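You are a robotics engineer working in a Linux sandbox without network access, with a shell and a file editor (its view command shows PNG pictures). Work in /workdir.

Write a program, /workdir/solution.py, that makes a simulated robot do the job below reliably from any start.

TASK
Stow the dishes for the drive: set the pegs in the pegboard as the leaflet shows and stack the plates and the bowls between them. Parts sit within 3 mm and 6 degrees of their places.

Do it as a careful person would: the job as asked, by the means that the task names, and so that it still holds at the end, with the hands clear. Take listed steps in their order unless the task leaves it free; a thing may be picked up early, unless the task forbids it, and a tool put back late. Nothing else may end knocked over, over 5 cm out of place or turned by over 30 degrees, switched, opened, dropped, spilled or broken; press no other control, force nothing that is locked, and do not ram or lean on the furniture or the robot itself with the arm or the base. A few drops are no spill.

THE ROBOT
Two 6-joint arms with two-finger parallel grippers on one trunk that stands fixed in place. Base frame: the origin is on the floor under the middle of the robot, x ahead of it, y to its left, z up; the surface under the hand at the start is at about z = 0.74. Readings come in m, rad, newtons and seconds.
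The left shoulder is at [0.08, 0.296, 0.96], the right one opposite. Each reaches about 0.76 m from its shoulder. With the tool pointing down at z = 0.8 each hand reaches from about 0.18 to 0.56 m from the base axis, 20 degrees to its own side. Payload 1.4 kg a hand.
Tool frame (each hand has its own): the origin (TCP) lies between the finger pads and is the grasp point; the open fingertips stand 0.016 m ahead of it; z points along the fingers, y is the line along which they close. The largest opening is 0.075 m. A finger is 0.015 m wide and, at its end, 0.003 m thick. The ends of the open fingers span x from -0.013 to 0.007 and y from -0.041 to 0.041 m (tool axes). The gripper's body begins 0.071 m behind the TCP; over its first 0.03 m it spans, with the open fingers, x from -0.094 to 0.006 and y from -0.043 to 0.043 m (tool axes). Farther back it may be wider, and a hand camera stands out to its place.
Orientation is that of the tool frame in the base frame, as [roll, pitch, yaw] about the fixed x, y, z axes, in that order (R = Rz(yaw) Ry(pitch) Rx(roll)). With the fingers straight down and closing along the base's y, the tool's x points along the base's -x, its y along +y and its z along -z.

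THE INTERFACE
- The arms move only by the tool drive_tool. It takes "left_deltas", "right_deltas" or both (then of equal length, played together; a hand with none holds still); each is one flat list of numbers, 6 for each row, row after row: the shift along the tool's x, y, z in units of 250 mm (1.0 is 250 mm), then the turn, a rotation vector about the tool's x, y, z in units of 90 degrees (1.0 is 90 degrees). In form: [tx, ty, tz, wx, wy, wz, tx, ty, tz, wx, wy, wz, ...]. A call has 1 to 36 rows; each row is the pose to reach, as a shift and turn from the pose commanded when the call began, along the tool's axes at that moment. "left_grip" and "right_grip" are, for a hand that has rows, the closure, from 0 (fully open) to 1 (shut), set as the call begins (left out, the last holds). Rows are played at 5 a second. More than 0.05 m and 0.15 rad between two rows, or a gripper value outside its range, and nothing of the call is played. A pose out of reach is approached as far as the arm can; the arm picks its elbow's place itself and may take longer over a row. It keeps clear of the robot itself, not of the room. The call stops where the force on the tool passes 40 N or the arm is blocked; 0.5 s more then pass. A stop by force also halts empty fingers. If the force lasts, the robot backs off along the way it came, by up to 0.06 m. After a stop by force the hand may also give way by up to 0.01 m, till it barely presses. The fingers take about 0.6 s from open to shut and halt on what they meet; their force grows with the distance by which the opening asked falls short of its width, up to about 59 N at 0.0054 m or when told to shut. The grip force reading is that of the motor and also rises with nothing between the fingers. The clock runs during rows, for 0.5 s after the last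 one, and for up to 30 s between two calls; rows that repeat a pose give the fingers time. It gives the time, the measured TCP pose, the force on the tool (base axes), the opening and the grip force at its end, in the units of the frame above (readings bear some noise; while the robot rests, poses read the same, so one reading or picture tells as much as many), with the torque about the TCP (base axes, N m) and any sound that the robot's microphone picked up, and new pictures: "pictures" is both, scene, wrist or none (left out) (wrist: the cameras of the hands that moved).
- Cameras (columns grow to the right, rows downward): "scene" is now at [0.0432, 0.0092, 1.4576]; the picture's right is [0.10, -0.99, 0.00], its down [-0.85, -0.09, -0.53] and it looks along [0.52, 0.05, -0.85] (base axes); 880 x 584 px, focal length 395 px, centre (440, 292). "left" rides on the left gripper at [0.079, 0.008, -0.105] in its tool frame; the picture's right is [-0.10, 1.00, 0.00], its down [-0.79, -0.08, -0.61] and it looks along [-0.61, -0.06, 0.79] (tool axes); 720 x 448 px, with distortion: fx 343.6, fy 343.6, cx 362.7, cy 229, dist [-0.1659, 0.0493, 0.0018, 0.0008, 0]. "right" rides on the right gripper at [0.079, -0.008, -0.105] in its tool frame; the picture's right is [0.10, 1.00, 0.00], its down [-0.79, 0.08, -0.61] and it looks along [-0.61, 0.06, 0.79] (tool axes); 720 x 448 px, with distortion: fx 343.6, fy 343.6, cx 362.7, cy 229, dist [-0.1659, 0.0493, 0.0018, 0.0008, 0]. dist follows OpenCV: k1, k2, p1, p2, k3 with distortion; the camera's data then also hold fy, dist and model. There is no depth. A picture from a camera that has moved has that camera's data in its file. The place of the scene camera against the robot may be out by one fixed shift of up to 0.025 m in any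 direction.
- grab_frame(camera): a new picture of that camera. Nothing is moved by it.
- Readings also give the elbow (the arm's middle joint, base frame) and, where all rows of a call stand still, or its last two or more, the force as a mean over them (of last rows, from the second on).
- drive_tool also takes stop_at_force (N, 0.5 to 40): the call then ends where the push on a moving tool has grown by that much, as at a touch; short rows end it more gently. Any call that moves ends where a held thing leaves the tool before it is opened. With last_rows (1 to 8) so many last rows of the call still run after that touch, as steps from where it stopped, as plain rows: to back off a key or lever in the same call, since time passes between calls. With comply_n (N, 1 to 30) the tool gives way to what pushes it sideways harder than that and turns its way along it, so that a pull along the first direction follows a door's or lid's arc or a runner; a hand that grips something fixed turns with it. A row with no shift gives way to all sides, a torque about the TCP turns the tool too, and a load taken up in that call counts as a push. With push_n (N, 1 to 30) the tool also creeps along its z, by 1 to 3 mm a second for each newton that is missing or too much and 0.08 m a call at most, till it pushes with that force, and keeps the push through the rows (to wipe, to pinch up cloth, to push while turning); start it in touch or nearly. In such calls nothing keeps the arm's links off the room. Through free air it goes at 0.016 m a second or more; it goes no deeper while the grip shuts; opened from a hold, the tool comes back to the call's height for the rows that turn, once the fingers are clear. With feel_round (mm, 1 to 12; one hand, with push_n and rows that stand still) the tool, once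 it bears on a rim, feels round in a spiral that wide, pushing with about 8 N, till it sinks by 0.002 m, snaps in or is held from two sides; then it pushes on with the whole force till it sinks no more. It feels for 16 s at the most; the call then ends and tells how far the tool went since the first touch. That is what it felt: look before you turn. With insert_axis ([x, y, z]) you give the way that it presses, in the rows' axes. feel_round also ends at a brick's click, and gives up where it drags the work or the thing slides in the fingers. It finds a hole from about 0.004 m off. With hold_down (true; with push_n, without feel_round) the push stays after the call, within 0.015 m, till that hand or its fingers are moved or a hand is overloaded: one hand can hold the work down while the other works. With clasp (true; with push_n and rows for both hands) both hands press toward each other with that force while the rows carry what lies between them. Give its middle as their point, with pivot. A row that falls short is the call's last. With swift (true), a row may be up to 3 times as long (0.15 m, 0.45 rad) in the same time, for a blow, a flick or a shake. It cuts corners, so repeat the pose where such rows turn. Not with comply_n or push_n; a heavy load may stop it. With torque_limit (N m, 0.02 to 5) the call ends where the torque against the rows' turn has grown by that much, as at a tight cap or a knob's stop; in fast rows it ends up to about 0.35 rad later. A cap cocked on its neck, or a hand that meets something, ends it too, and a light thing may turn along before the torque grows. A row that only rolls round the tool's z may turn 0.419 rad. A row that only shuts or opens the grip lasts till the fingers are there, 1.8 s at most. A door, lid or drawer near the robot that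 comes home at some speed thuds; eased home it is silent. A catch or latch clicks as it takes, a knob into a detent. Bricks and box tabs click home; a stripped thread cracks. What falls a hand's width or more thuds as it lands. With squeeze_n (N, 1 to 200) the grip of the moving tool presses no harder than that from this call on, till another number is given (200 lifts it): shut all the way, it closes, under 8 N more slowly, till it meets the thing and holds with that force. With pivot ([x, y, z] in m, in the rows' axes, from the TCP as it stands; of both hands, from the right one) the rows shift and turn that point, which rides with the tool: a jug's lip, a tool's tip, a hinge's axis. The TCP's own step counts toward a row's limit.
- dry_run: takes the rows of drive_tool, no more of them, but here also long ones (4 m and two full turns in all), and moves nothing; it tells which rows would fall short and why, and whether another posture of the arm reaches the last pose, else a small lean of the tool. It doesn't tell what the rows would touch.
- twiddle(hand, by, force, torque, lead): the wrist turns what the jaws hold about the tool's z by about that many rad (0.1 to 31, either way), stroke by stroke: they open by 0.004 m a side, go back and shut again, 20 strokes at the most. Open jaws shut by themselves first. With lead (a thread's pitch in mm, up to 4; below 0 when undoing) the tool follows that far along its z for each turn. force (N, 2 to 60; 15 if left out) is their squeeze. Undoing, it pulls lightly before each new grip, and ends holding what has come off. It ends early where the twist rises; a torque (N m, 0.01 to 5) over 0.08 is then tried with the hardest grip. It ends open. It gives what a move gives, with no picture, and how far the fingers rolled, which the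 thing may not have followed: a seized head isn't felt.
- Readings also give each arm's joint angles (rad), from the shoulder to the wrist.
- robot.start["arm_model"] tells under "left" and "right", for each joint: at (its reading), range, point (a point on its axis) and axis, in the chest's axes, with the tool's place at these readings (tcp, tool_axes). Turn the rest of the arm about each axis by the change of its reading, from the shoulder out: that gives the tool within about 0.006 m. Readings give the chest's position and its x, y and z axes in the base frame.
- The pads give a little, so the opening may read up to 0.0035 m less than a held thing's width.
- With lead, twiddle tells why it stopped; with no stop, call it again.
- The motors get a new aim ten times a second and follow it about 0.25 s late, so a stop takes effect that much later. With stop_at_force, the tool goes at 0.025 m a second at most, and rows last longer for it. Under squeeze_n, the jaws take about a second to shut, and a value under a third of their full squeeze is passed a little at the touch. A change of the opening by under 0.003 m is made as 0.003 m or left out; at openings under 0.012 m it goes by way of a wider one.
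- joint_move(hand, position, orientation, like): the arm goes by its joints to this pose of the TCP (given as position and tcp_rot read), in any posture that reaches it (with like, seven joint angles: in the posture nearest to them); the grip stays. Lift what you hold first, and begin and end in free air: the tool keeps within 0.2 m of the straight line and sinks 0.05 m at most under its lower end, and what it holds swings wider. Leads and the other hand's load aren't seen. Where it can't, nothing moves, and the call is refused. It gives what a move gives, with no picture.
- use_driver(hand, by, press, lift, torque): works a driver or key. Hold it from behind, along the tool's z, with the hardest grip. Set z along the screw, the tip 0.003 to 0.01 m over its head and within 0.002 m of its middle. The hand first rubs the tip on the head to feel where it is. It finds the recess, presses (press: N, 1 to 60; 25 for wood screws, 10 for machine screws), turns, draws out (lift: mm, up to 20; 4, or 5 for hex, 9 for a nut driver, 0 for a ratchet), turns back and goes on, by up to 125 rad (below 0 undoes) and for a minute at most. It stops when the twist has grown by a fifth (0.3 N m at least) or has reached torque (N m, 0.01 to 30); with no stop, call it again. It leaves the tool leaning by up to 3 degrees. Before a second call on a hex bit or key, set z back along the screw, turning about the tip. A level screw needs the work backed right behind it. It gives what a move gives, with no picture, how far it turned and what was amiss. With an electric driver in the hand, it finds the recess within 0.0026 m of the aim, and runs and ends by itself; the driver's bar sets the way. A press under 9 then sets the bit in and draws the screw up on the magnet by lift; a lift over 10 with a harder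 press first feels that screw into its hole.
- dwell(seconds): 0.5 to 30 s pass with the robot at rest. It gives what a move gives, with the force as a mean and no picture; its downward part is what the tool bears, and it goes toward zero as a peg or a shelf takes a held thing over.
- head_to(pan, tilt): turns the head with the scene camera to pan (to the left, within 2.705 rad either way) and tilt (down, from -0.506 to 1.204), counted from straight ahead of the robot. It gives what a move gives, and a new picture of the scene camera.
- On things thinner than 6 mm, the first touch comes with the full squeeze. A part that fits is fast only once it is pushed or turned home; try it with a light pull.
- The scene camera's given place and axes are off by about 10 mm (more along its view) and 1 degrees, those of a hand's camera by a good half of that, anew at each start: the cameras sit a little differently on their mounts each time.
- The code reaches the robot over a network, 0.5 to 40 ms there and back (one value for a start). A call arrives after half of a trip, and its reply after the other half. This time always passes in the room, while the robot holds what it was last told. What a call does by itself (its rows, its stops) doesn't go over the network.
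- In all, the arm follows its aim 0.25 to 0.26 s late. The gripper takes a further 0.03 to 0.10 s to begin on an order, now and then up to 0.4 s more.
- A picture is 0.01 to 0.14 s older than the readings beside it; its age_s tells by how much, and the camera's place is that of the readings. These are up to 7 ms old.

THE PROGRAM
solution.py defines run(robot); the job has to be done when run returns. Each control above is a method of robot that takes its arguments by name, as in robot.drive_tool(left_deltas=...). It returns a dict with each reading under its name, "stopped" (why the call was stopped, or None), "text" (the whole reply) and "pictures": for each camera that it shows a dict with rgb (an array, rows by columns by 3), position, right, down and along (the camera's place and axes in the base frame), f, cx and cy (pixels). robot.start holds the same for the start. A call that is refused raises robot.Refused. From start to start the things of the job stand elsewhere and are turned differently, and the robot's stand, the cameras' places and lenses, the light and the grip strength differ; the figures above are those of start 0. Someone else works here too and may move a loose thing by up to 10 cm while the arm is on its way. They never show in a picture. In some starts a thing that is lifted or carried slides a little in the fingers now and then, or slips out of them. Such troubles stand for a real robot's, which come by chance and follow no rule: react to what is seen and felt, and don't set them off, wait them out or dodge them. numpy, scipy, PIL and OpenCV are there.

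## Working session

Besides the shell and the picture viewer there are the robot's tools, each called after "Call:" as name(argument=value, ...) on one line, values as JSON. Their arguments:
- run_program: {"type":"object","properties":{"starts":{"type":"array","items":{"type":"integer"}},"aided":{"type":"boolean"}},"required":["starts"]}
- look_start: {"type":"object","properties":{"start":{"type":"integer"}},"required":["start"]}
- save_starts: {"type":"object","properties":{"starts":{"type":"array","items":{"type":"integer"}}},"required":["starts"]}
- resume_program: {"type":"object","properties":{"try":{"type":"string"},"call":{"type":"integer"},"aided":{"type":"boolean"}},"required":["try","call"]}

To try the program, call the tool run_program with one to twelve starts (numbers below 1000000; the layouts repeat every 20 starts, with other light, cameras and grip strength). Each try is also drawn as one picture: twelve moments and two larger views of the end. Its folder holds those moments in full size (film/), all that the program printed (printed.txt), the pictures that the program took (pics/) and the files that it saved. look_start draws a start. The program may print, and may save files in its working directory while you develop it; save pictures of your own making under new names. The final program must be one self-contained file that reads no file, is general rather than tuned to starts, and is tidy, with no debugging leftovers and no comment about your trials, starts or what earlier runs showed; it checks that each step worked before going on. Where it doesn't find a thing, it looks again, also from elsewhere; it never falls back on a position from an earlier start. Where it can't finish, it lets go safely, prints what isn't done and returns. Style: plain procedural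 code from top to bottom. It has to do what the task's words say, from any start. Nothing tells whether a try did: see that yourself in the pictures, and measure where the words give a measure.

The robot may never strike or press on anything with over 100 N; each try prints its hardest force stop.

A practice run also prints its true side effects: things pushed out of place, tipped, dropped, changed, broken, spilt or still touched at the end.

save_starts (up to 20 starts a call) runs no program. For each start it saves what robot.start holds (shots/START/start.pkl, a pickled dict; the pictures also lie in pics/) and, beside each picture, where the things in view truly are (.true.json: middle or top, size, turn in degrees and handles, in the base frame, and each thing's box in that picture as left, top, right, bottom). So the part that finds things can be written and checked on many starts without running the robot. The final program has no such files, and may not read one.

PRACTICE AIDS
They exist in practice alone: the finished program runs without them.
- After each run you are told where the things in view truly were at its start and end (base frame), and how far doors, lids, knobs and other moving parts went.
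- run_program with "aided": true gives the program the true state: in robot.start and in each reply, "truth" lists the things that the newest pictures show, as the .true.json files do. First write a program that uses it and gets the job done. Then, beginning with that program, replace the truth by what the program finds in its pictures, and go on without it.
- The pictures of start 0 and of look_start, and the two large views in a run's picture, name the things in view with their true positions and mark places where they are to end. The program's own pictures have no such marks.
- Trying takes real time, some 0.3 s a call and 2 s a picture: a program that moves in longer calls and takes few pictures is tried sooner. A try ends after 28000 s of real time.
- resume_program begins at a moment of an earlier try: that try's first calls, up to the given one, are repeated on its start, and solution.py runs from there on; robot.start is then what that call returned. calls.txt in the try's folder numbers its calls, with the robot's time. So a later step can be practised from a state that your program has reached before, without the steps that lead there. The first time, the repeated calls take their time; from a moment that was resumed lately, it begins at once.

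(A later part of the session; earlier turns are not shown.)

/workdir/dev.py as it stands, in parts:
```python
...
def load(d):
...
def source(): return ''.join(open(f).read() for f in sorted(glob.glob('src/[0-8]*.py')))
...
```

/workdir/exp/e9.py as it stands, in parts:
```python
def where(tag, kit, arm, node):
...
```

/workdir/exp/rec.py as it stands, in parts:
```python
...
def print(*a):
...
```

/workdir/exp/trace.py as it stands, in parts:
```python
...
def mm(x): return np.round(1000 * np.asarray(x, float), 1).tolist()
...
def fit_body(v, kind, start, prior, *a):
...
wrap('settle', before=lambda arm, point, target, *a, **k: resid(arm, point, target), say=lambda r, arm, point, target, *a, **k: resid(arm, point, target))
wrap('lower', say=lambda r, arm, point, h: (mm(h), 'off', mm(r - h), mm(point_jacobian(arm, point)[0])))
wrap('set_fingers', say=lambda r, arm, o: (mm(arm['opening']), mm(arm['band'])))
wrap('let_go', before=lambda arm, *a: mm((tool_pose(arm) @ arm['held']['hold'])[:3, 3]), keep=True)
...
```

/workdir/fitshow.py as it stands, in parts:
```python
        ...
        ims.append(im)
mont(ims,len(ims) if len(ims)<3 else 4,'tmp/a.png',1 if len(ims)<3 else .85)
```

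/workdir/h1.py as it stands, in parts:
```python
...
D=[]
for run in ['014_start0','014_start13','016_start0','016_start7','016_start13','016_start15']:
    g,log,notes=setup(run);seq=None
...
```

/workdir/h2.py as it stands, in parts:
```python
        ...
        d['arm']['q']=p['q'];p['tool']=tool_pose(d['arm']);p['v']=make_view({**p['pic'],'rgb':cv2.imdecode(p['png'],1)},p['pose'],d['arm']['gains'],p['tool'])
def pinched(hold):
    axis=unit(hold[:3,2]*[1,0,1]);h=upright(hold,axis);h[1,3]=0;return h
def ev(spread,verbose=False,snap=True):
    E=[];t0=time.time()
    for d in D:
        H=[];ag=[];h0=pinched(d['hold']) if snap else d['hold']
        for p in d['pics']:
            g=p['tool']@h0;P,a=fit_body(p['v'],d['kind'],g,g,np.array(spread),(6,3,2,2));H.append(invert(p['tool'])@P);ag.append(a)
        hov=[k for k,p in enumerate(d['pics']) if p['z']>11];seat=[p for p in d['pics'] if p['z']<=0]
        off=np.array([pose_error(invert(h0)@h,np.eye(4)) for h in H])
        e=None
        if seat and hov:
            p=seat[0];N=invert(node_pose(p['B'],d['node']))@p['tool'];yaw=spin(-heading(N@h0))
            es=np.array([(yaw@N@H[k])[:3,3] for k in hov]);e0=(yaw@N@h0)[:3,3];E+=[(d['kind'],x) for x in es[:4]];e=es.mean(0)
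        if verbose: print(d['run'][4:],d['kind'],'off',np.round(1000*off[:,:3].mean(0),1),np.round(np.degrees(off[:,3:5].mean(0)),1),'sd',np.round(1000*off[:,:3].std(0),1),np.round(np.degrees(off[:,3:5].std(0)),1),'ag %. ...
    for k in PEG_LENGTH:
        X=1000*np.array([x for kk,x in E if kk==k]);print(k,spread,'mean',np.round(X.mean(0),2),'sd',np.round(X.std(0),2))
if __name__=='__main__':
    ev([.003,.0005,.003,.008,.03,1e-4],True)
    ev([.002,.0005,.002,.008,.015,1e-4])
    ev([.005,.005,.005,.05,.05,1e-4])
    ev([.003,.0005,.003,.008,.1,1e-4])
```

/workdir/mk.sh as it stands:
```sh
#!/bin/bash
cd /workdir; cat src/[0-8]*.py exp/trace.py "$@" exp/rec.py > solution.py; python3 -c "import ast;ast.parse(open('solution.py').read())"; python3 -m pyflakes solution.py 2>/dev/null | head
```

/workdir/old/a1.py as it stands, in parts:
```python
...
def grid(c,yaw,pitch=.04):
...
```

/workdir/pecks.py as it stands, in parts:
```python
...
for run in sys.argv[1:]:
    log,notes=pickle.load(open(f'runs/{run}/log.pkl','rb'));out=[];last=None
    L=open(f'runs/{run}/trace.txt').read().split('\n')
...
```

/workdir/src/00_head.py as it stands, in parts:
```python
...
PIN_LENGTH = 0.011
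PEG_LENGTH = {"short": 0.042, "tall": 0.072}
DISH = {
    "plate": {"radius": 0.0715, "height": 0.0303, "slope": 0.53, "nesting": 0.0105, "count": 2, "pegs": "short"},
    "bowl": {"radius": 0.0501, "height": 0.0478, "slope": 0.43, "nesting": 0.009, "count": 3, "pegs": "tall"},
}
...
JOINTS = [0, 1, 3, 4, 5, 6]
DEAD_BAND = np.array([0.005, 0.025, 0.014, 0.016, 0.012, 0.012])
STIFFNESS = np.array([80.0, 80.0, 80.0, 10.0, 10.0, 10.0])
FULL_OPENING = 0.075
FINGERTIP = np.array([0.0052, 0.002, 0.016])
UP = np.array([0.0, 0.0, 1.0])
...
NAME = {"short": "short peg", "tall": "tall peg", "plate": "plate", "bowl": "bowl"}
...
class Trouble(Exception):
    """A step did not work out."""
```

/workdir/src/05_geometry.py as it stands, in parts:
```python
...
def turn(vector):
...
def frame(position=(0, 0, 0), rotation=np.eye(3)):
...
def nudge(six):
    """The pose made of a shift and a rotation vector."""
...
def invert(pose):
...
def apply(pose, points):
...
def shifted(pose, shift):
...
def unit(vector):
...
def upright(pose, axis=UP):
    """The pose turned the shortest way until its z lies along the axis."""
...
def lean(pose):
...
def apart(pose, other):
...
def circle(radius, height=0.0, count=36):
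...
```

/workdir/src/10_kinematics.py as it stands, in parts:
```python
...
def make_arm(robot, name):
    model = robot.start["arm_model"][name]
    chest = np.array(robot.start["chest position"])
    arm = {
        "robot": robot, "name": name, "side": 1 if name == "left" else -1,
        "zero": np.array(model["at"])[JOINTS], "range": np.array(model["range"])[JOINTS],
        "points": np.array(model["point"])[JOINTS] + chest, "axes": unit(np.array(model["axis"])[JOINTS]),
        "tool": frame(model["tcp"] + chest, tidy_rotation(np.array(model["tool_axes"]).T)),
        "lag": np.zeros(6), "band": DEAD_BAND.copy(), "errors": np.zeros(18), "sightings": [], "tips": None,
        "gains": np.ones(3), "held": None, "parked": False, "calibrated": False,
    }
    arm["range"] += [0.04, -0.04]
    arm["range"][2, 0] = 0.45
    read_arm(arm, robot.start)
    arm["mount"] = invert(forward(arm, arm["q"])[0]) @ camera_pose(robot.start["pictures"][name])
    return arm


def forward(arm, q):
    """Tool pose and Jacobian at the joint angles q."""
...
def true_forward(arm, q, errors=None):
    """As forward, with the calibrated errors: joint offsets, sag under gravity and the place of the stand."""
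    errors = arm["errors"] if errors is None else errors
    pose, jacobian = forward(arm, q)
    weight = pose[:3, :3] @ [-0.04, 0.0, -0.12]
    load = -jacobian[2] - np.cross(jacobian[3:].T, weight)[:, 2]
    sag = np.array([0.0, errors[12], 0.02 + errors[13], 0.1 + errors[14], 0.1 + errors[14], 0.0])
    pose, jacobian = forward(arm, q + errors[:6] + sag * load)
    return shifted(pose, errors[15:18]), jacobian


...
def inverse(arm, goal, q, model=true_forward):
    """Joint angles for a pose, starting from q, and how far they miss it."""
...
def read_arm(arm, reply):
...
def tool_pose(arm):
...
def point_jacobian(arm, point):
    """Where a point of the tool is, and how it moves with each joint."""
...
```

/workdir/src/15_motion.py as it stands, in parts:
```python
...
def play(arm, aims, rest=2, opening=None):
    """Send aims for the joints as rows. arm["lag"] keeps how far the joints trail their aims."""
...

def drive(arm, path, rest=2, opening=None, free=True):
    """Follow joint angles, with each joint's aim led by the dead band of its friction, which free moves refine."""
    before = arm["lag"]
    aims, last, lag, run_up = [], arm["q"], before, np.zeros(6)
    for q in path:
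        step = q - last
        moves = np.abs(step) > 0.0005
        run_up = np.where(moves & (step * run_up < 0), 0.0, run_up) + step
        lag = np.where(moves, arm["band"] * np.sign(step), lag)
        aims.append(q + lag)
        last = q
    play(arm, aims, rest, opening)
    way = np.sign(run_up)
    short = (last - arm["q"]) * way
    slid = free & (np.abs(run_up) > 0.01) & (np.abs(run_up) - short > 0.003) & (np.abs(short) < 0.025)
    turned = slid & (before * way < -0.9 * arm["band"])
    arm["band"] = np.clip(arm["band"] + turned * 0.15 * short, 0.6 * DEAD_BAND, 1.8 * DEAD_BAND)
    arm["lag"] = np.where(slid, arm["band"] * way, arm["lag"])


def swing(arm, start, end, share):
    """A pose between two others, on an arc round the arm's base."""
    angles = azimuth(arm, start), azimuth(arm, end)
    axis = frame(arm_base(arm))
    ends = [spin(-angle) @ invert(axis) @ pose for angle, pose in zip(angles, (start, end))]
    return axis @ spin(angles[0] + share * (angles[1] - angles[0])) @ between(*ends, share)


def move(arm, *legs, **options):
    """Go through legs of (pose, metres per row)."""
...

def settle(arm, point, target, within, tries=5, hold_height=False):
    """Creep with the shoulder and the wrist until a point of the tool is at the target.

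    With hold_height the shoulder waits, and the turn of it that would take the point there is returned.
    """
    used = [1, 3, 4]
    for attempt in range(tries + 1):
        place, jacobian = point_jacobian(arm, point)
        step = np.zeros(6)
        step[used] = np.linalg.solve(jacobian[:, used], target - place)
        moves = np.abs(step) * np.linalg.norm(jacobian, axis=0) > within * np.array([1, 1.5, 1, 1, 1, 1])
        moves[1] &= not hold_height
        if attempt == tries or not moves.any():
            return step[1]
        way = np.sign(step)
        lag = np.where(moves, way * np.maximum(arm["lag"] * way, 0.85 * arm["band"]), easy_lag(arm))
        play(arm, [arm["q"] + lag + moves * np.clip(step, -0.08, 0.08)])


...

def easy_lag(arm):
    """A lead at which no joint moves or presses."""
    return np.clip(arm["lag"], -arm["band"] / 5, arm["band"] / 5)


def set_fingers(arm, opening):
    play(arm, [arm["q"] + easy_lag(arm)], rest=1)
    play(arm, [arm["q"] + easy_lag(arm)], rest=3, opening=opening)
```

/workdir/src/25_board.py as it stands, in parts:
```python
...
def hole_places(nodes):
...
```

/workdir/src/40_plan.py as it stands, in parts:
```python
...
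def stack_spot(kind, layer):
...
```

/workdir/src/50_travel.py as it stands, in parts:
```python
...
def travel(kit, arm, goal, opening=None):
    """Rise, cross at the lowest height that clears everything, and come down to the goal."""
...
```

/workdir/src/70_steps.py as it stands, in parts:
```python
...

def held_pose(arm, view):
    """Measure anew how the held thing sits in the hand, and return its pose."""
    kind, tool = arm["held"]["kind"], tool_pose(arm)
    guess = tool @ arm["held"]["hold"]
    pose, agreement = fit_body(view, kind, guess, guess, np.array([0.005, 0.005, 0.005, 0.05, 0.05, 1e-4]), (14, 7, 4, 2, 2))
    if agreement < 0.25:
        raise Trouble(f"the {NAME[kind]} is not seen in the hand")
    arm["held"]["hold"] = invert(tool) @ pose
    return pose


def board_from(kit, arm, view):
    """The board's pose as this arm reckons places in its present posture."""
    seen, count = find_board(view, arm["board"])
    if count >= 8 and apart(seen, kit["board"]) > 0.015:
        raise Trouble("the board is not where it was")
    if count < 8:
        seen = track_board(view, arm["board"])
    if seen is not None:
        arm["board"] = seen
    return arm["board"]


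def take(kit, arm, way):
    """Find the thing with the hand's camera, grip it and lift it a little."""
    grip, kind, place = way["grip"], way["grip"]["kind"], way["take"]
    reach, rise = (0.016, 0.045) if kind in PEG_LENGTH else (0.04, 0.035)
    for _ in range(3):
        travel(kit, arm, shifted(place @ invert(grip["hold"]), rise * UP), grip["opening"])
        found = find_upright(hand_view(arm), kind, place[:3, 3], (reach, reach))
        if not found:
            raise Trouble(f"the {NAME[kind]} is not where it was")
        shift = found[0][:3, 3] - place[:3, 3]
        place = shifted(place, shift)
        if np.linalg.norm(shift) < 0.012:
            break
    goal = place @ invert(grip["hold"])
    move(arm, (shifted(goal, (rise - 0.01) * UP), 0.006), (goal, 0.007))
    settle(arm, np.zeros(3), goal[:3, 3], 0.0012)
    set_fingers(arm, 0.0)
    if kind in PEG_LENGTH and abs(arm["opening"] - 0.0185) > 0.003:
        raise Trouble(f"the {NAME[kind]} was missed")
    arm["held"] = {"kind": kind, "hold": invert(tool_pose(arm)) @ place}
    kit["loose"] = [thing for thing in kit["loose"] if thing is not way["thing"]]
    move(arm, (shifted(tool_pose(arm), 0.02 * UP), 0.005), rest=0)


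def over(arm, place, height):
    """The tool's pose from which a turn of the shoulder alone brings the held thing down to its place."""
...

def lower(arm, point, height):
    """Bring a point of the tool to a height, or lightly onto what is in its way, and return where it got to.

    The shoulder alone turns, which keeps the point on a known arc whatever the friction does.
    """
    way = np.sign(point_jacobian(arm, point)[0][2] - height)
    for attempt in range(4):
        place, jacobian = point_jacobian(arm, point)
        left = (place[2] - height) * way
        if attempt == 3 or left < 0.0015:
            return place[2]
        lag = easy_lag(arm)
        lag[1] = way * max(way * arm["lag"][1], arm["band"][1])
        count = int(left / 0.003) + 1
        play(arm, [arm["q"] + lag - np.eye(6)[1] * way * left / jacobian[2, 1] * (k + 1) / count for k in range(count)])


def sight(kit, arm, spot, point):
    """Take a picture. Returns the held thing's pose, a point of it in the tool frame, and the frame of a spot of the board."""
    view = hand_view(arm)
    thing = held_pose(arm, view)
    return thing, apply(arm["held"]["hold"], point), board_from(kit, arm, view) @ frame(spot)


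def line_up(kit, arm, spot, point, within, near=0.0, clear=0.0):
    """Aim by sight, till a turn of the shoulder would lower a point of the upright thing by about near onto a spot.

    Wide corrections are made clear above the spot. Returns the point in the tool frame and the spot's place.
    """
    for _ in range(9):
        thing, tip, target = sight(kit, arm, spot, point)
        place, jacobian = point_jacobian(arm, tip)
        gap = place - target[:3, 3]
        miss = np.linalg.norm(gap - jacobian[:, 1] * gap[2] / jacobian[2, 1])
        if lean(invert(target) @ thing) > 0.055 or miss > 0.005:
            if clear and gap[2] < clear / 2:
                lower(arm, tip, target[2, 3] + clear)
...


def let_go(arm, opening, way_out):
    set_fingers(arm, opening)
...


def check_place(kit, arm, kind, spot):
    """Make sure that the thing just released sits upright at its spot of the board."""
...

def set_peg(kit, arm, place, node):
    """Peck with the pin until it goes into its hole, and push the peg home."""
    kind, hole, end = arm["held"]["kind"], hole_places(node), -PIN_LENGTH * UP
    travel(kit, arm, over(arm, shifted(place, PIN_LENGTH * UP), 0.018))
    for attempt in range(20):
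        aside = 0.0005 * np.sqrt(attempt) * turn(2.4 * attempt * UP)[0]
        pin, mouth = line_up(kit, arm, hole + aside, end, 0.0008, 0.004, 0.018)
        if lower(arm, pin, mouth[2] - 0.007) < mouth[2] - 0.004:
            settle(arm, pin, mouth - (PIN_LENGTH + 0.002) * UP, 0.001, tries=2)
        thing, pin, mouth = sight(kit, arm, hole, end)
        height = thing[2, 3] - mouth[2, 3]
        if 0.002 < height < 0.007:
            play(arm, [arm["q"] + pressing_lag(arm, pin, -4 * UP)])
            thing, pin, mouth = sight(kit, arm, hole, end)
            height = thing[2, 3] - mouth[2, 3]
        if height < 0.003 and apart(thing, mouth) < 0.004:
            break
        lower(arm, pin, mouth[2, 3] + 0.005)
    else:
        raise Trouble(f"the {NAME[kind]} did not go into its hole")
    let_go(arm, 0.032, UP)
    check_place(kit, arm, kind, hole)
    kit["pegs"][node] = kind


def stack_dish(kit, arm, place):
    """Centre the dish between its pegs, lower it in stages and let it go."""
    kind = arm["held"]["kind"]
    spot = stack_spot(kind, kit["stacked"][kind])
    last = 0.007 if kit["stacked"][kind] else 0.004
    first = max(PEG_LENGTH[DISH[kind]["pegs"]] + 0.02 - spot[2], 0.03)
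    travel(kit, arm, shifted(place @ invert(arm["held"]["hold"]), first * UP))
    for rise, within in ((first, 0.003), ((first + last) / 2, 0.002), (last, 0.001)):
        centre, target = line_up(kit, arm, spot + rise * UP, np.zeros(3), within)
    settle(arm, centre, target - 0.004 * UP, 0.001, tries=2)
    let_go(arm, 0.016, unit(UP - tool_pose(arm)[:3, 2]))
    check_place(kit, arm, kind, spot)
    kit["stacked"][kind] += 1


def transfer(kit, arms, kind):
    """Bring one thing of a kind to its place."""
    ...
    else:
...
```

```bash
cd /workdir && cat > f1.py <<'EOF'
import pickle,numpy as np,cv2
from dev import source
exec(source())
import matplotlib;matplotlib.use('Agg');import matplotlib.pyplot as plt
fig,ax=plt.subplots(2,3,figsize=(15,8));ax=ax.ravel()
class R:pass
for run in ['014_start0','014_start13','016_start0','016_start7','016_start13','016_start15']:
    log,notes=pickle.load(open(f'runs/{run}/log.pkl','rb'));rb=R();rb.start=log[0][2]
    for name in ('left','right'):
        arm=make_arm(rb,name);C=forward(arm,arm['q'])[0];aim=arm['q'].copy();q0=arm['q'].copy();last=[None]*6;E=[[] for _ in range(6)]
        for n,kw,r in log[1:]:
            if name+'_deltas' not in kw: continue
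            d=np.array(kw[name+'_deltas']).reshape(-1,6)[-1];C=C@frame(d[:3]*.25,turn(d[3:]*np.pi/2));read_arm(arm,r);q=arm['q']
            arm['range']=np.array([[-9,9]]*6,float);aim=inverse(arm,C,q,forward)[0];lag=aim-q;dq=q-q0;q0=q
            pose,J=forward(arm,q);w=pose[:3,:3]@[-.04,0,-.12];load=-J[2]-np.cross(J[3:].T,w)[:,2]
            for j in range(6):
                if abs(dq[j])>.003:
                    s=np.sign(dq[j])
                    if last[j] and last[j][0]==-s and np.abs(q-last[j][2]).max()<.25: E[j].append((abs(load[j]),(lag[j]-last[j][1])*s/2))
                    last[j]=(s,lag[j],q)
        for j in range(6):
            if E[j]: X=np.array(E[j]);ax[j].plot(X[:,0],1000*X[:,1],'.',label=run+name[0]);ax[j].set_ylim(-5,55);ax[j].grid(True)
ax[0].legend();plt.tight_layout();plt.savefig('tmp/a.png',dpi=80)
EOF
python3 f1.py
```

```text
Traceback (most recent call last):
  File "/workdir/f1.py", line 4, in <module>
    import matplotlib;matplotlib.use('Agg');import matplotlib.pyplot as plt
    ^^^^^^^^^^^^^^^^^
ModuleNotFoundError: No module named 'matplotlib'
```

View /workdir/tmp/a.png

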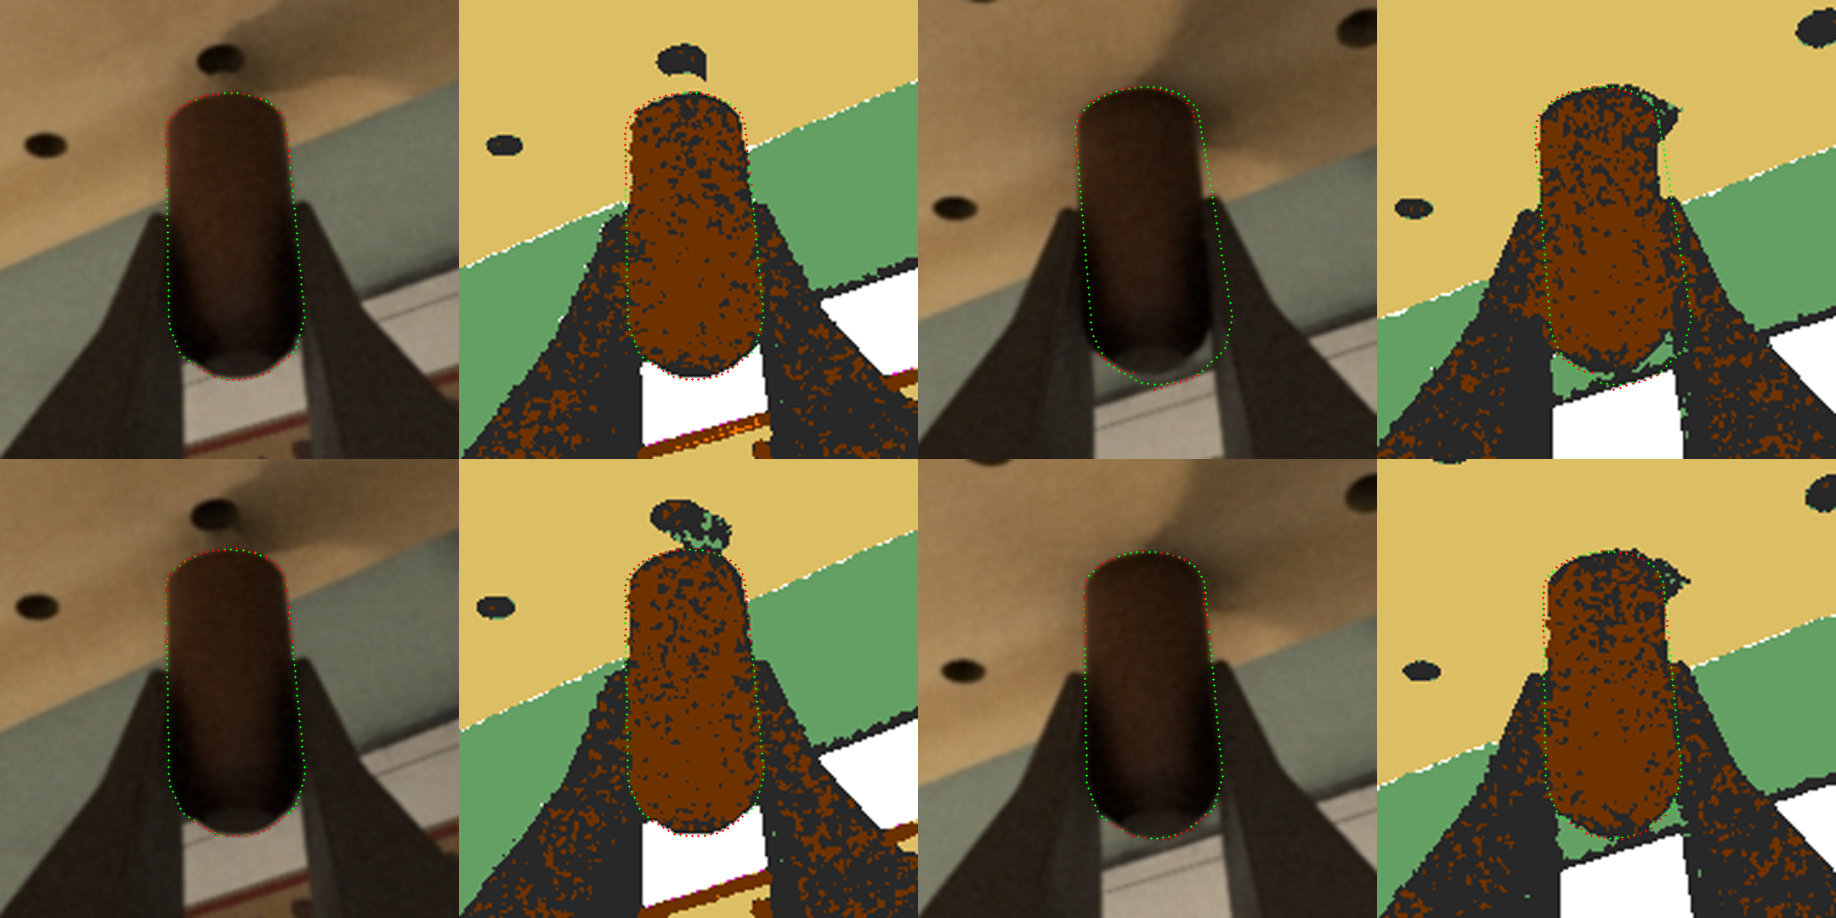

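```bash
cd /workdir && python3 - <<'EOF'
s=open('f1.py').read()
s=s.replace("import matplotlib;matplotlib.use('Agg');import matplotlib.pyplot as plt\nfig,ax=plt.subplots(2,3,figsize=(15,8));ax=ax.ravel()","im=np.full((600,1200,3),255,np.uint8);CO=[(255,0,0),(0,160,0),(0,0,255),(0,0,0),(200,0,200),(0,180,180),(120,120,255),(128,128,128)]*3;ci=0;A=[[] for _ in range(6)]")
a=s.index("        for j in range(6):\n            if E[j]")
s=s[:a]+'''        for j in range(6):
            A[j]+=E[j]
            for x,y in E[j]: cv2.circle(im,(int(j%3*400+x/[.6,.6,.6,.15,.15,.15][j]*390),int(j//3*300+290-np.clip(y,0,.055)*5000)),2,CO[ci],-1)
        ci+=len(E[1])>8
for j in range(6):
    for y in range(6): cv2.line(im,(j%3*400,j//3*300+290-50*y),(j%3*400+390,j//3*300+290-50*y),(200,200,200))
    X=np.array(A[j]);print(j,len(X),np.round(1000*np.percentile(X[:,1],[10,50,90])),np.round(np.percentile(X[:,0],[10,50,90]),2),np.polyfit(X[:,0],1000*X[:,1],1) if j else '')
cv2.imwrite('tmp/a.png',im)
'''
open('f1.py','w').write(s)
EOF
python3 f1.py
```

```text
0 57 [1. 3. 5.] [0. 0. 0.] 
1 159 [16. 29. 39.] [0.31 0.49 0.53] [58.1423  1.7067]
2 152 [-5. 11. 18.] [0.24 0.3  0.31] [-217.0829   69.0015]
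3 287 [ 0. 11. 18.] [0.02 0.05 0.06] [-39.6873  11.761 ]
4 124 [ 7. 11. 14.] [0. 0. 0.] [-472.926    11.4094]
5 19 [ 9. 13. 15.] [0. 0. 0.] [-1929.5918    12.6236]
```

View /workdir/tmp/a.png

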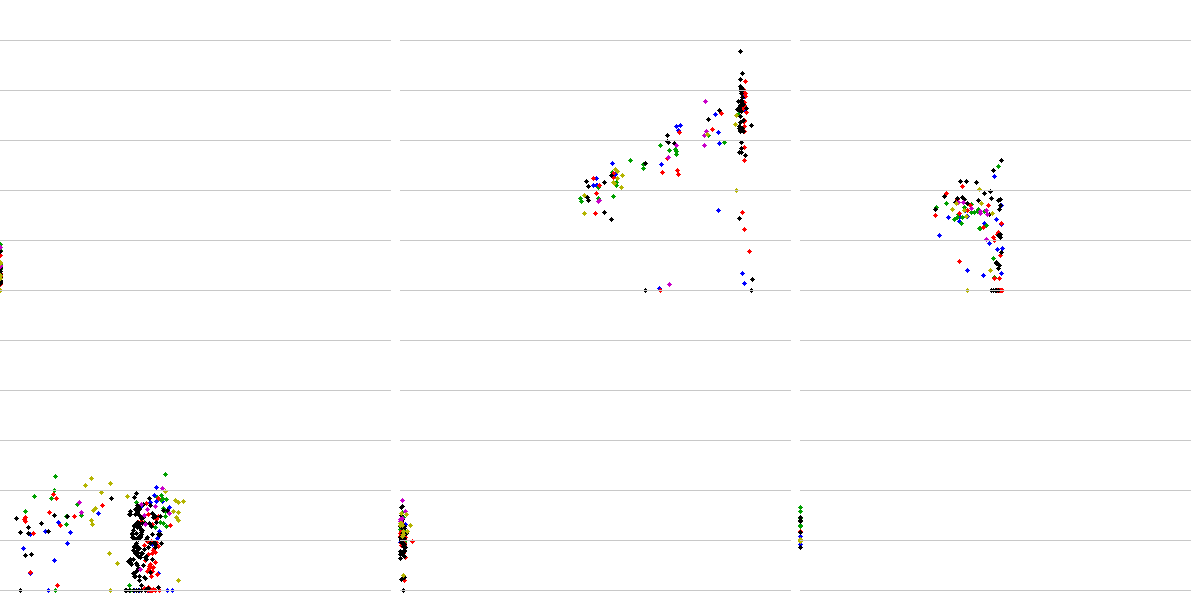

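```bash
cd /workdir && cat > f2.py <<'EOF'
import pickle,numpy as np,cv2,sys
from dev import source
exec(source())
class R:pass
log,notes=pickle.load(open(f'runs/{sys.argv[1]}/log.pkl','rb'));rb=R();rb.start=log[0][2];name=sys.argv[2]
arm=make_arm(rb,name);C=forward(arm,arm['q'])[0];q0=arm['q'].copy();a0=q0
for i,(n,kw,r) in enumerate(log):
    if name+'_deltas' not in kw: continue
    d=np.array(kw[name+'_deltas']).reshape(-1,6)[-1];C=C@frame(d[:3]*.25,turn(d[3:]*np.pi/2));read_arm(arm,r);q=arm['q']
    arm['range']=np.array([[-9,9]]*6,float);aim=inverse(arm,C,q,forward)[0];J=forward(arm,q)[1];tau=J.T@np.r_[r[name+'_force'],r[name+'_ft_torque']]
    if int(sys.argv[3])<=i<=int(sys.argv[4]): print(i,'e%.2f'%q[2],'daim',np.int32(np.round(1000*(aim-a0)[1:4])),'dq',np.int32(np.round(1000*(q-q0)[1:4])),'lag',np.int32(np.round(1000*(aim-q)[1:4])),'tau/k',np.int32(np.round(-1000*(tau/STIFFNESS)[1:4])))
    q0=q;a0=aim
EOF
python3 f2.py 016_start7 left 322 382
```

```text
322 e0.90 daim [70 -1 -1] dq [18  2 -1] lag [28 -1  3] tau/k [  7  -3 -62]
323 e0.90 daim [22  0 -1] dq [23  0  0] lag [27 -1  2] tau/k [  6  -5 -74]
324 e0.90 daim [-42   0 -21] dq [-2 -1 -1] lag [-12   1 -19] tau/k [ -17  -21 -120]
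325 e0.90 daim [-2  0 -5] dq [-1  0 -4] lag [-14   1 -20] tau/k [ -9  -7 -30]
326 e0.90 daim [-1  0 16] dq [0 0 0] lag [-14   1  -4] tau/k [  2  16 136]
328 e0.90 daim [24  0  0] dq [2 1 0] lag [ 8  1 -4] tau/k [ 6  2 -6]
329 e0.90 daim [3 0 0] dq [1 0 0] lag [11  1 -4] tau/k [ 7 12 77]
330 e0.90 daim [-25   0 -14] dq [-2 -2 -1] lag [-12   3 -17] tau/k [ -24  -28 -156]
331 e0.90 daim [-2 -1 -3] dq [ 0  0 -3] lag [-14   2 -16] tau/k [ 4  8 52]
332 e0.90 daim [ 0  0 13] dq [0 0 1] lag [-14   2  -4] tau/k [ -5 -10 -67]
333 e0.90 daim [0 0 1] dq [0 0 0] lag [-14   2  -4] tau/k [ -18  -22 -121]
334 e0.90 daim [0 0 0] dq [ 0 -1  0] lag [-15   3  -4] tau/k [-13 -16 -90]
336 e0.90 daim [26 -1  0] dq [1 0 0] lag [11  2 -4] tau/k [ 9  9 41]
337 e0.90 daim [6 0 0] dq [ 0  1 -1] lag [16  0 -3] tau/k [  -2  -21 -180]
338 e0.90 daim [5 0 0] dq [0 0 0] lag [20  0 -3] tau/k [ -15  -34 -248]
339 e0.90 daim [-35   1  15] dq [-2 -2  7] lag [-13   2   4] tau/k [-7 -3  8]
340 e0.90 daim [ -1   0 -21] dq [0 0 0] lag [-14   2 -16] tau/k [-20 -16 -63]
341 e0.90 daim [ 0  0 -4] dq [ 0  0 -2] lag [-14   2 -18] tau/k [-11  -8 -30]
342 e0.90 daim [ 0  0 -2] dq [0 0 0] lag [-14   2 -21] tau/k [ -1  -5 -40]
343 e0.90 daim [ 0  0 -2] dq [-1  0  0] lag [-14   2 -23] tau/k [-11  -7 -20]
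345 e0.90 daim [26  0 19] dq [ 1  1 -2] lag [10  1 -2] tau/k [ -15  -22 -134]
346 e0.90 daim [6 0 0] dq [ 1 -1  0] lag [15  1 -2] tau/k [ 7  6 18]
347 e0.90 daim [5 0 0] dq [1 0 1] lag [20  2 -3] tau/k [  -2  -12 -106]
348 e0.90 daim [-34   0 -12] dq [-1 -1  0] lag [-13   3 -14] tau/k [ 0  5 48]
349 e0.90 daim [-1 -1 11] dq [-1  1 -1] lag [-14   1  -3] tau/k [-14 -14 -69]
350 e0.90 daim [ -1   0 -11] dq [ 0 -1  0] lag [-15   2 -15] tau/k [ 1  7 59]
351 e0.90 daim [ 0  0 11] dq [ 0  0 -1] lag [-15   2  -3] tau/k [ 3  5 34]
353 e0.90 daim [26  0  0] dq [ 1  1 -1] lag [11  1 -2] tau/k [ -10  -29 -225]
354 e0.90 daim [6 0 0] dq [0 2 0] lag [16 -1 -2] tau/k [ 23  26 136]
355 e0.90 daim [4 0 0] dq [1 0 0] lag [20 -2 -2] tau/k [   0  -12 -108]
356 e0.90 daim [-34   0   0] dq [-2  0  0] lag [-13  -1  -2] tau/k [-11 -16 -97]
357 e0.90 daim [-2  0  0] dq [ 1 -1  0] lag [-15   0  -2] tau/k [-12 -15 -79]
358 e0.90 daim [0 0 0] dq [0 0 0] lag [-15   1  -2] tau/k [-11 -14 -81]
359 e0.90 daim [0 0 0] dq [0 0 0] lag [-14   1  -2] tau/k [-2  2 26]
361 e0.90 daim [26  0  0] dq [2 0 0] lag [10  1 -3] tau/k [  -6  -15 -116]
362 e0.90 daim [5 0 0] dq [0 0 0] lag [15  0 -2] tau/k [ -14  -32 -236]
363 e0.90 daim [5 0 0] dq [1 0 0] lag [18  0 -2] tau/k [ -20  -44 -311]
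364 e0.90 daim [-33   1   0] dq [-1 -2  0] lag [-14   3  -3] tau/k [-16 -18 -96]
365 e0.90 daim [-1 -1 15] dq [0 0 2] lag [-14   3  10] tau/k [-5 -3 -3]
366 e0.90 daim [ 0  0 -9] dq [0 0 0] lag [-14   3   1] tau/k [ -8  -6 -21]
368 e0.90 daim [25  0  0] dq [ 1  1 -1] lag [10  1  2] tau/k [ -1  -8 -69]
369 e0.90 daim [5 0 0] dq [1 0 0] lag [14  1  2] tau/k [  -7  -23 -176]
370 e0.90 daim [4 0 0] dq [0 0 0] lag [19  1  2] tau/k [  6  -1 -35]
371 e0.90 daim [-33   1   0] dq [-1 -1  3] lag [-13   2  -2] tau/k [ -17  -24 -146]
372 e0.90 daim [-1  0  0] dq [0 0 0] lag [-14   2  -2] tau/k [ -27  -36 -212]
373 e0.90 daim [0 0 0] dq [0 0 0] lag [-14   2  -1] tau/k [ -26  -35 -208]
374 e0.89 daim [0 0 0] dq [ 0 -1  0] lag [-15   3  -2] tau/k [ -14  -18 -106]
375 e0.89 daim [ 0 -1  0] dq [0 0 0] lag [-14   2  -2] tau/k [-20 -20 -97]
377 e0.90 daim [26  0  0] dq [1 0 0] lag [10  2 -2] tau/k [  -4  -17 -135]
378 e0.90 daim [6 0 0] dq [1 0 0] lag [15  2 -2] tau/k [ -28  -44 -279]
379 e0.89 daim [5 0 0] dq [0 0 0] lag [20  2 -2] tau/k [14  8 15]
380 e0.90 daim [25  0  0] dq [16  2 -2] lag [30 -1  1] tau/k [  -1  -17 -151]
381 e0.90 daim [8 0 0] dq [ 1 -2  0] lag [36  1  0] tau/k [ 26   9 -32]
382 e0.89 daim [8 0 0] dq [ 2 -3  2] lag [42  4 -2] tau/k [   2  -20 -201]
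```

```bash
cd /workdir && python3 - <<'EOF'
s=open('src/15_motion.py').read()
a=s.index('def drive(');b=s.index('def swing(')
s=s[:a]+'''def dead_band(arm, q):
    """How far each joint's aim must lead to overcome its friction, which grows with the shoulder's load."""
    lever = apply(forward(arm, q)[0], HAND_CENTRE)[:2] - arm["points"][0, :2]
    return DEAD_BAND + np.eye(6)[1] * SHOULDER_FRICTION * np.linalg.norm(lever)


def drive(arm, path, rest=2, opening=None):
    """Follow joint angles, with each joint's aim led by its dead band."""
    aims, last, way, run_up = [], arm["q"], arm["lag"] / dead_band(arm, arm["q"]), np.zeros(6)
    for q in path:
        step = q - last
        moves = np.abs(step) > 0.0005
        run_up = np.where(moves & (step * run_up < 0), 0.0, run_up) + step
        way = np.where(moves, np.sign(step), way)
        aims.append(q + way * dead_band(arm, q))
        last = q
    play(arm, aims, rest, opening)
    # A joint that slid to a stop trails its aim by the dead band, which sets the reckoning right again.
    short = (last - arm["q"]) * np.sign(run_up)
    slid = (np.abs(run_up) > 0.01) & (np.abs(run_up) - short > 0.004) & (np.abs(short) < 0.025)
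    arm["lag"] = np.where(slid, dead_band(arm, last) * np.sign(run_up), arm["lag"])


'''+s[b:]
a=s.index('def settle(')
s=s[:a]+'''def easy_lag(arm):
    """A lead at which no joint moves or presses."""
    limit = dead_band(arm, arm["q"]) * [0.2, 0.6, 0.2, 0.3, 0.3, 0.3]
    return np.clip(arm["lag"], -limit, limit)


def creep(arm, step, slack, tries=4, touching=False):
    """Turn the joints by a small step, urging each on till it is within its slack of it."""
    goal, band = arm["q"] + step, dead_band(arm, arm["q"])
    for attempt in range(tries):
        q, way = arm["q"], np.sign(goal - arm["q"])
        moves = (np.abs(goal - q) > slack) & (step != 0)
        if not moves.any():
            return
        lag = np.where(moves, way * np.maximum(arm["lag"] * way + 0.1 * band * (attempt > 0), 0.9 * band), easy_lag(arm))
        count = int(np.max(np.abs(goal - q) * moves / CREEP_STRIDE)) + 1
        play(arm, [q + lag + moves * (goal - q) * (k + 1) / count for k in range(count)])
        if not touching:
            arm["lag"] = np.where(moves & ((arm["q"] - q) * way > 0.004), band * way, arm["lag"])


def settle(arm, point, target, within, hold_height=False, **options):
    """Creep with the shoulder and the wrist until a point of the tool is at the target.

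    With hold_height the shoulder waits, so that a later turn of it alone takes the point there.
    """
    place, jacobian = point_jacobian(arm, point)
    step, used = np.zeros(6), [1, 3, 4]
    step[used] = np.clip(np.linalg.solve(jacobian[:, used], target - place), -0.1, 0.1)
    step[1] *= not hold_height
    creep(arm, step, within * np.array([1, 2, 1, 1, 1, 1]) / np.linalg.norm(jacobian + 1e-9, axis=0), **options)


def lower(arm, point, height, **options):
    """Bring a point of the tool to a height, or lightly onto what is in its way, and return where it got to.

    The shoulder alone turns, which keeps the point on a known arc whatever the friction does.
    """
    place, jacobian = point_jacobian(arm, point)
    creep(arm, np.eye(6)[1] * (height - place[2]) / jacobian[2, 1], 0.0025 / abs(jacobian[2, 1]), **options)
    return point_jacobian(arm, point)[0][2]


def press(arm, point, force):
    """Lead the aims so that a point of the tool pushes with a force."""
    torque = point_jacobian(arm, point)[1].T @ force
    play(arm, [arm["q"] + torque / STIFFNESS + dead_band(arm, arm["q"]) * np.sign(torque) * [0, 1, 1, 0, 0, 0]])


def set_fingers(arm, opening):
    play(arm, [arm["q"] + easy_lag(arm)], rest=1)
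    play(arm, [arm["q"] + easy_lag(arm)], rest=3, opening=opening)


'''
open('src/15_motion.py','w').write(s)

s=open('src/00_head.py').read()
s=s.replace("DEAD_BAND = np.array([0.005, 0.025, 0.014, 0.016, 0.012, 0.012])","DEAD_BAND = np.array([0.004, 0.0, 0.016, 0.016, 0.012, 0.013])\nSHOULDER_FRICTION = 0.063\nCREEP_STRIDE = np.array([0.008, 0.008, 0.008, 0.02, 0.02, 0.02])")
s=s.replace("FULL_OPENING = 0.075","HAND_CENTRE = np.array([-0.04, 0.0, -0.12])\nFULL_OPENING = 0.075")
open('src/00_head.py','w').write(s)
s=open('src/10_kinematics.py').read()
s=s.replace('"band": DEAD_BAND.copy(), ','').replace("pose[:3, :3] @ [-0.04, 0.0, -0.12]","pose[:3, :3] @ HAND_CENTRE")
open('src/10_kinematics.py','w').write(s)

s=open('src/70_steps.py').read()
a=s.index('def held_pose');b=s.index('def board_from')
s=s[:a]+'''def pinched(hold):
    """A peg's pose in the hand, made to lie midway between the pads and along them."""
    return shifted(upright(hold, unit(hold[:3, 2] * [1, 0, 1])), [0, -hold[1, 3], 0])


def held_pose(arm, view):
    """Measure anew how the held thing sits in the hand, and return its pose. It may have slid between the pads."""
    held, tool = arm["held"], tool_pose(arm)
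    if held["kind"] in PEG_LENGTH:
        spread, reaches = np.array([0.003, 0.0005, 0.003, 0.008, 0.03, 1e-4]), (6, 3, 2, 2)
    else:
        spread, reaches = np.array([0.004, 0.004, 0.004, 0.05, 0.05, 1e-4]), (14, 7, 4, 2, 2)

    def fit(hold):
        return *fit_body(view, held["kind"], tool @ hold, tool @ hold, spread, reaches), hold

    pose, agreement, hold = fit(held["taken"])
    if agreement < 0.42:
        slides = [nudge([x, 0, z, 0, pivot, 0]) for x in (-0.005, 0, 0.005) for z in (-0.005, 0, 0.005, 0.01) for pivot in np.linspace(-0.36, 0.36, 7)]
        slid = max((fit(slide @ hold) for slide in slides), key=lambda result: result[1])
        if slid[1] > agreement + 0.06:
            pose, agreement, held["taken"] = slid
    if agreement < 0.25:
        raise Trouble(f"the {NAME[held['kind']]} is not seen in the hand")
    held["hold"] = invert(tool) @ pose
    return pose


'''+s[b:]
s=s.replace('''    arm["held"] = {"kind": kind, "hold": invert(tool_pose(arm)) @ place}
''','''    hold = invert(tool_pose(arm)) @ place
    hold = pinched(hold) if kind in PEG_LENGTH else hold
    arm["held"] = {"kind": kind, "hold": hold, "taken": hold}
''')
a=s.index('def lower(');b=s.index('def sight(')
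s=s[:a]+s[b:]
a=s.index('def line_up(');b=s.index('def let_go(')
s=s[:a]+'''def line_up(kit, arm, spot, point, within, heights, clear=0.0):
    """Aim by sight, till a turn of the shoulder would lower a point of the upright thing onto a spot.

    The point ends within the range of heights above the spot, and wide corrections are made clear above it.
    Returns the point in the tool frame and the spot's place.
    """
    for _ in range(8):
        thing, tip, target = sight(kit, arm, spot, point)
        place, jacobian = point_jacobian(arm, tip)
        gap = place - target[:3, 3]
        miss = np.linalg.norm(gap - jacobian[:, 1] * gap[2] / jacobian[2, 1])
        if lean(invert(target) @ thing) > 0.06 or miss > 0.007:
            if clear and gap[2] < clear / 2:
                lower(arm, tip, target[2, 3] + clear)
            goal = frame(target[:3, 3], upright(thing, target[:3, 2])[:3, :3]) @ frame(-point)
            move(arm, (over(arm, goal, clear), 0.004), rest=3)
        elif not heights[0] < gap[2] < heights[1]:
            settle(arm, tip, target[:3, 3] + jacobian[:, 1] * np.mean(heights) / jacobian[2, 1], 0.001)
        elif miss < within:
            break
        settle(arm, tip, target[:3, 3], 0.0005, hold_height=True)
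    return tip, target[:3, 3]


'''+s[b:]
a=s.index('def set_peg(');b=s.index('def transfer(')
s=s[:a]+'''def set_peg(kit, arm, place, node):
    """Peck with the pin until it goes into its hole, and push the peg home."""
    kind, hole, end = arm["held"]["kind"], hole_places(node), -PIN_LENGTH * UP
    travel(kit, arm, over(arm, shifted(place, PIN_LENGTH * UP), 0.016))
    for attempt in range(20):
        aside = 0.0004 * np.sqrt(max(attempt - 2, 0)) * turn(2.4 * attempt * UP)[0]
        pin, mouth = line_up(kit, arm, hole + aside, end, 0.0008, (0.002, 0.014), 0.016)
        if lower(arm, pin, mouth[2] - 0.008, tries=3, touching=True) < mouth[2] - 0.0035:
            settle(arm, pin, mouth - (PIN_LENGTH + 0.003) * UP, 0.001, tries=1, touching=True)
        thing, pin, mouth = sight(kit, arm, hole, end)
        if 0.002 < thing[2, 3] - mouth[2, 3] < 0.008:
            press(arm, pin, -4 * UP)
            thing, pin, mouth = sight(kit, arm, hole, end)
        if thing[2, 3] - mouth[2, 3] < 0.003 and apart(thing, mouth) < 0.004:
            break
        lower(arm, pin, mouth[2, 3] + 0.008)
    else:
        raise Trouble(f"the {NAME[kind]} did not go into its hole")
    let_go(arm, 0.032, UP)
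    check_place(kit, arm, kind, hole)
    kit["pegs"][node] = kind


def stack_dish(kit, arm, place):
    """Centre the dish between its pegs, lower it in stages and let it go."""
    kind = arm["held"]["kind"]
    spot = stack_spot(kind, kit["stacked"][kind])
    last = 0.005 if kit["stacked"][kind] else 0.0
    first = max(PEG_LENGTH[DISH[kind]["pegs"]] + 0.02 - spot[2], 0.03)
    travel(kit, arm, shifted(place @ invert(arm["held"]["hold"]), first * UP))
    line_up(kit, arm, spot + first * UP, np.zeros(3), 0.003, (-0.006, 0.006))
    line_up(kit, arm, spot + (first + last) / 2 * UP, np.zeros(3), 0.002, (-0.004, 0.004))
    centre, target = line_up(kit, arm, spot + last * UP, np.zeros(3), 0.0012, (-0.002, 0.006))
    lower(arm, centre, target[2] - 0.002, tries=2, touching=True)
    let_go(arm, 0.016, unit(UP - tool_pose(arm)[:3, 2]))
    check_place(kit, arm, kind, spot)
    kit["stacked"][kind] += 1


'''+s[b:]
open('src/70_steps.py','w').write(s)
s=open('exp/trace.py').read()
s=s.replace("say=lambda r, arm, point, h:","say=lambda r, arm, point, h, **k:").replace("(mm(arm['opening']), mm(arm['band']))","(mm(arm['opening']), REC.last[arm['name'] + '_gripper_force'])")
open('exp/trace.py','w').write(s)
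EOF
./mk.sh; python3 b2.py 2>&1 | tail -22
```

```text
head
14 the pegboard was not found
head
head
head
15 the pegboard was not found
head
head
head
16 the pegboard was not found
head
head
head
17 the pegboard was not found
head
head
head
18 the pegboard was not found
head
head
head
19 the pegboard was not found
```

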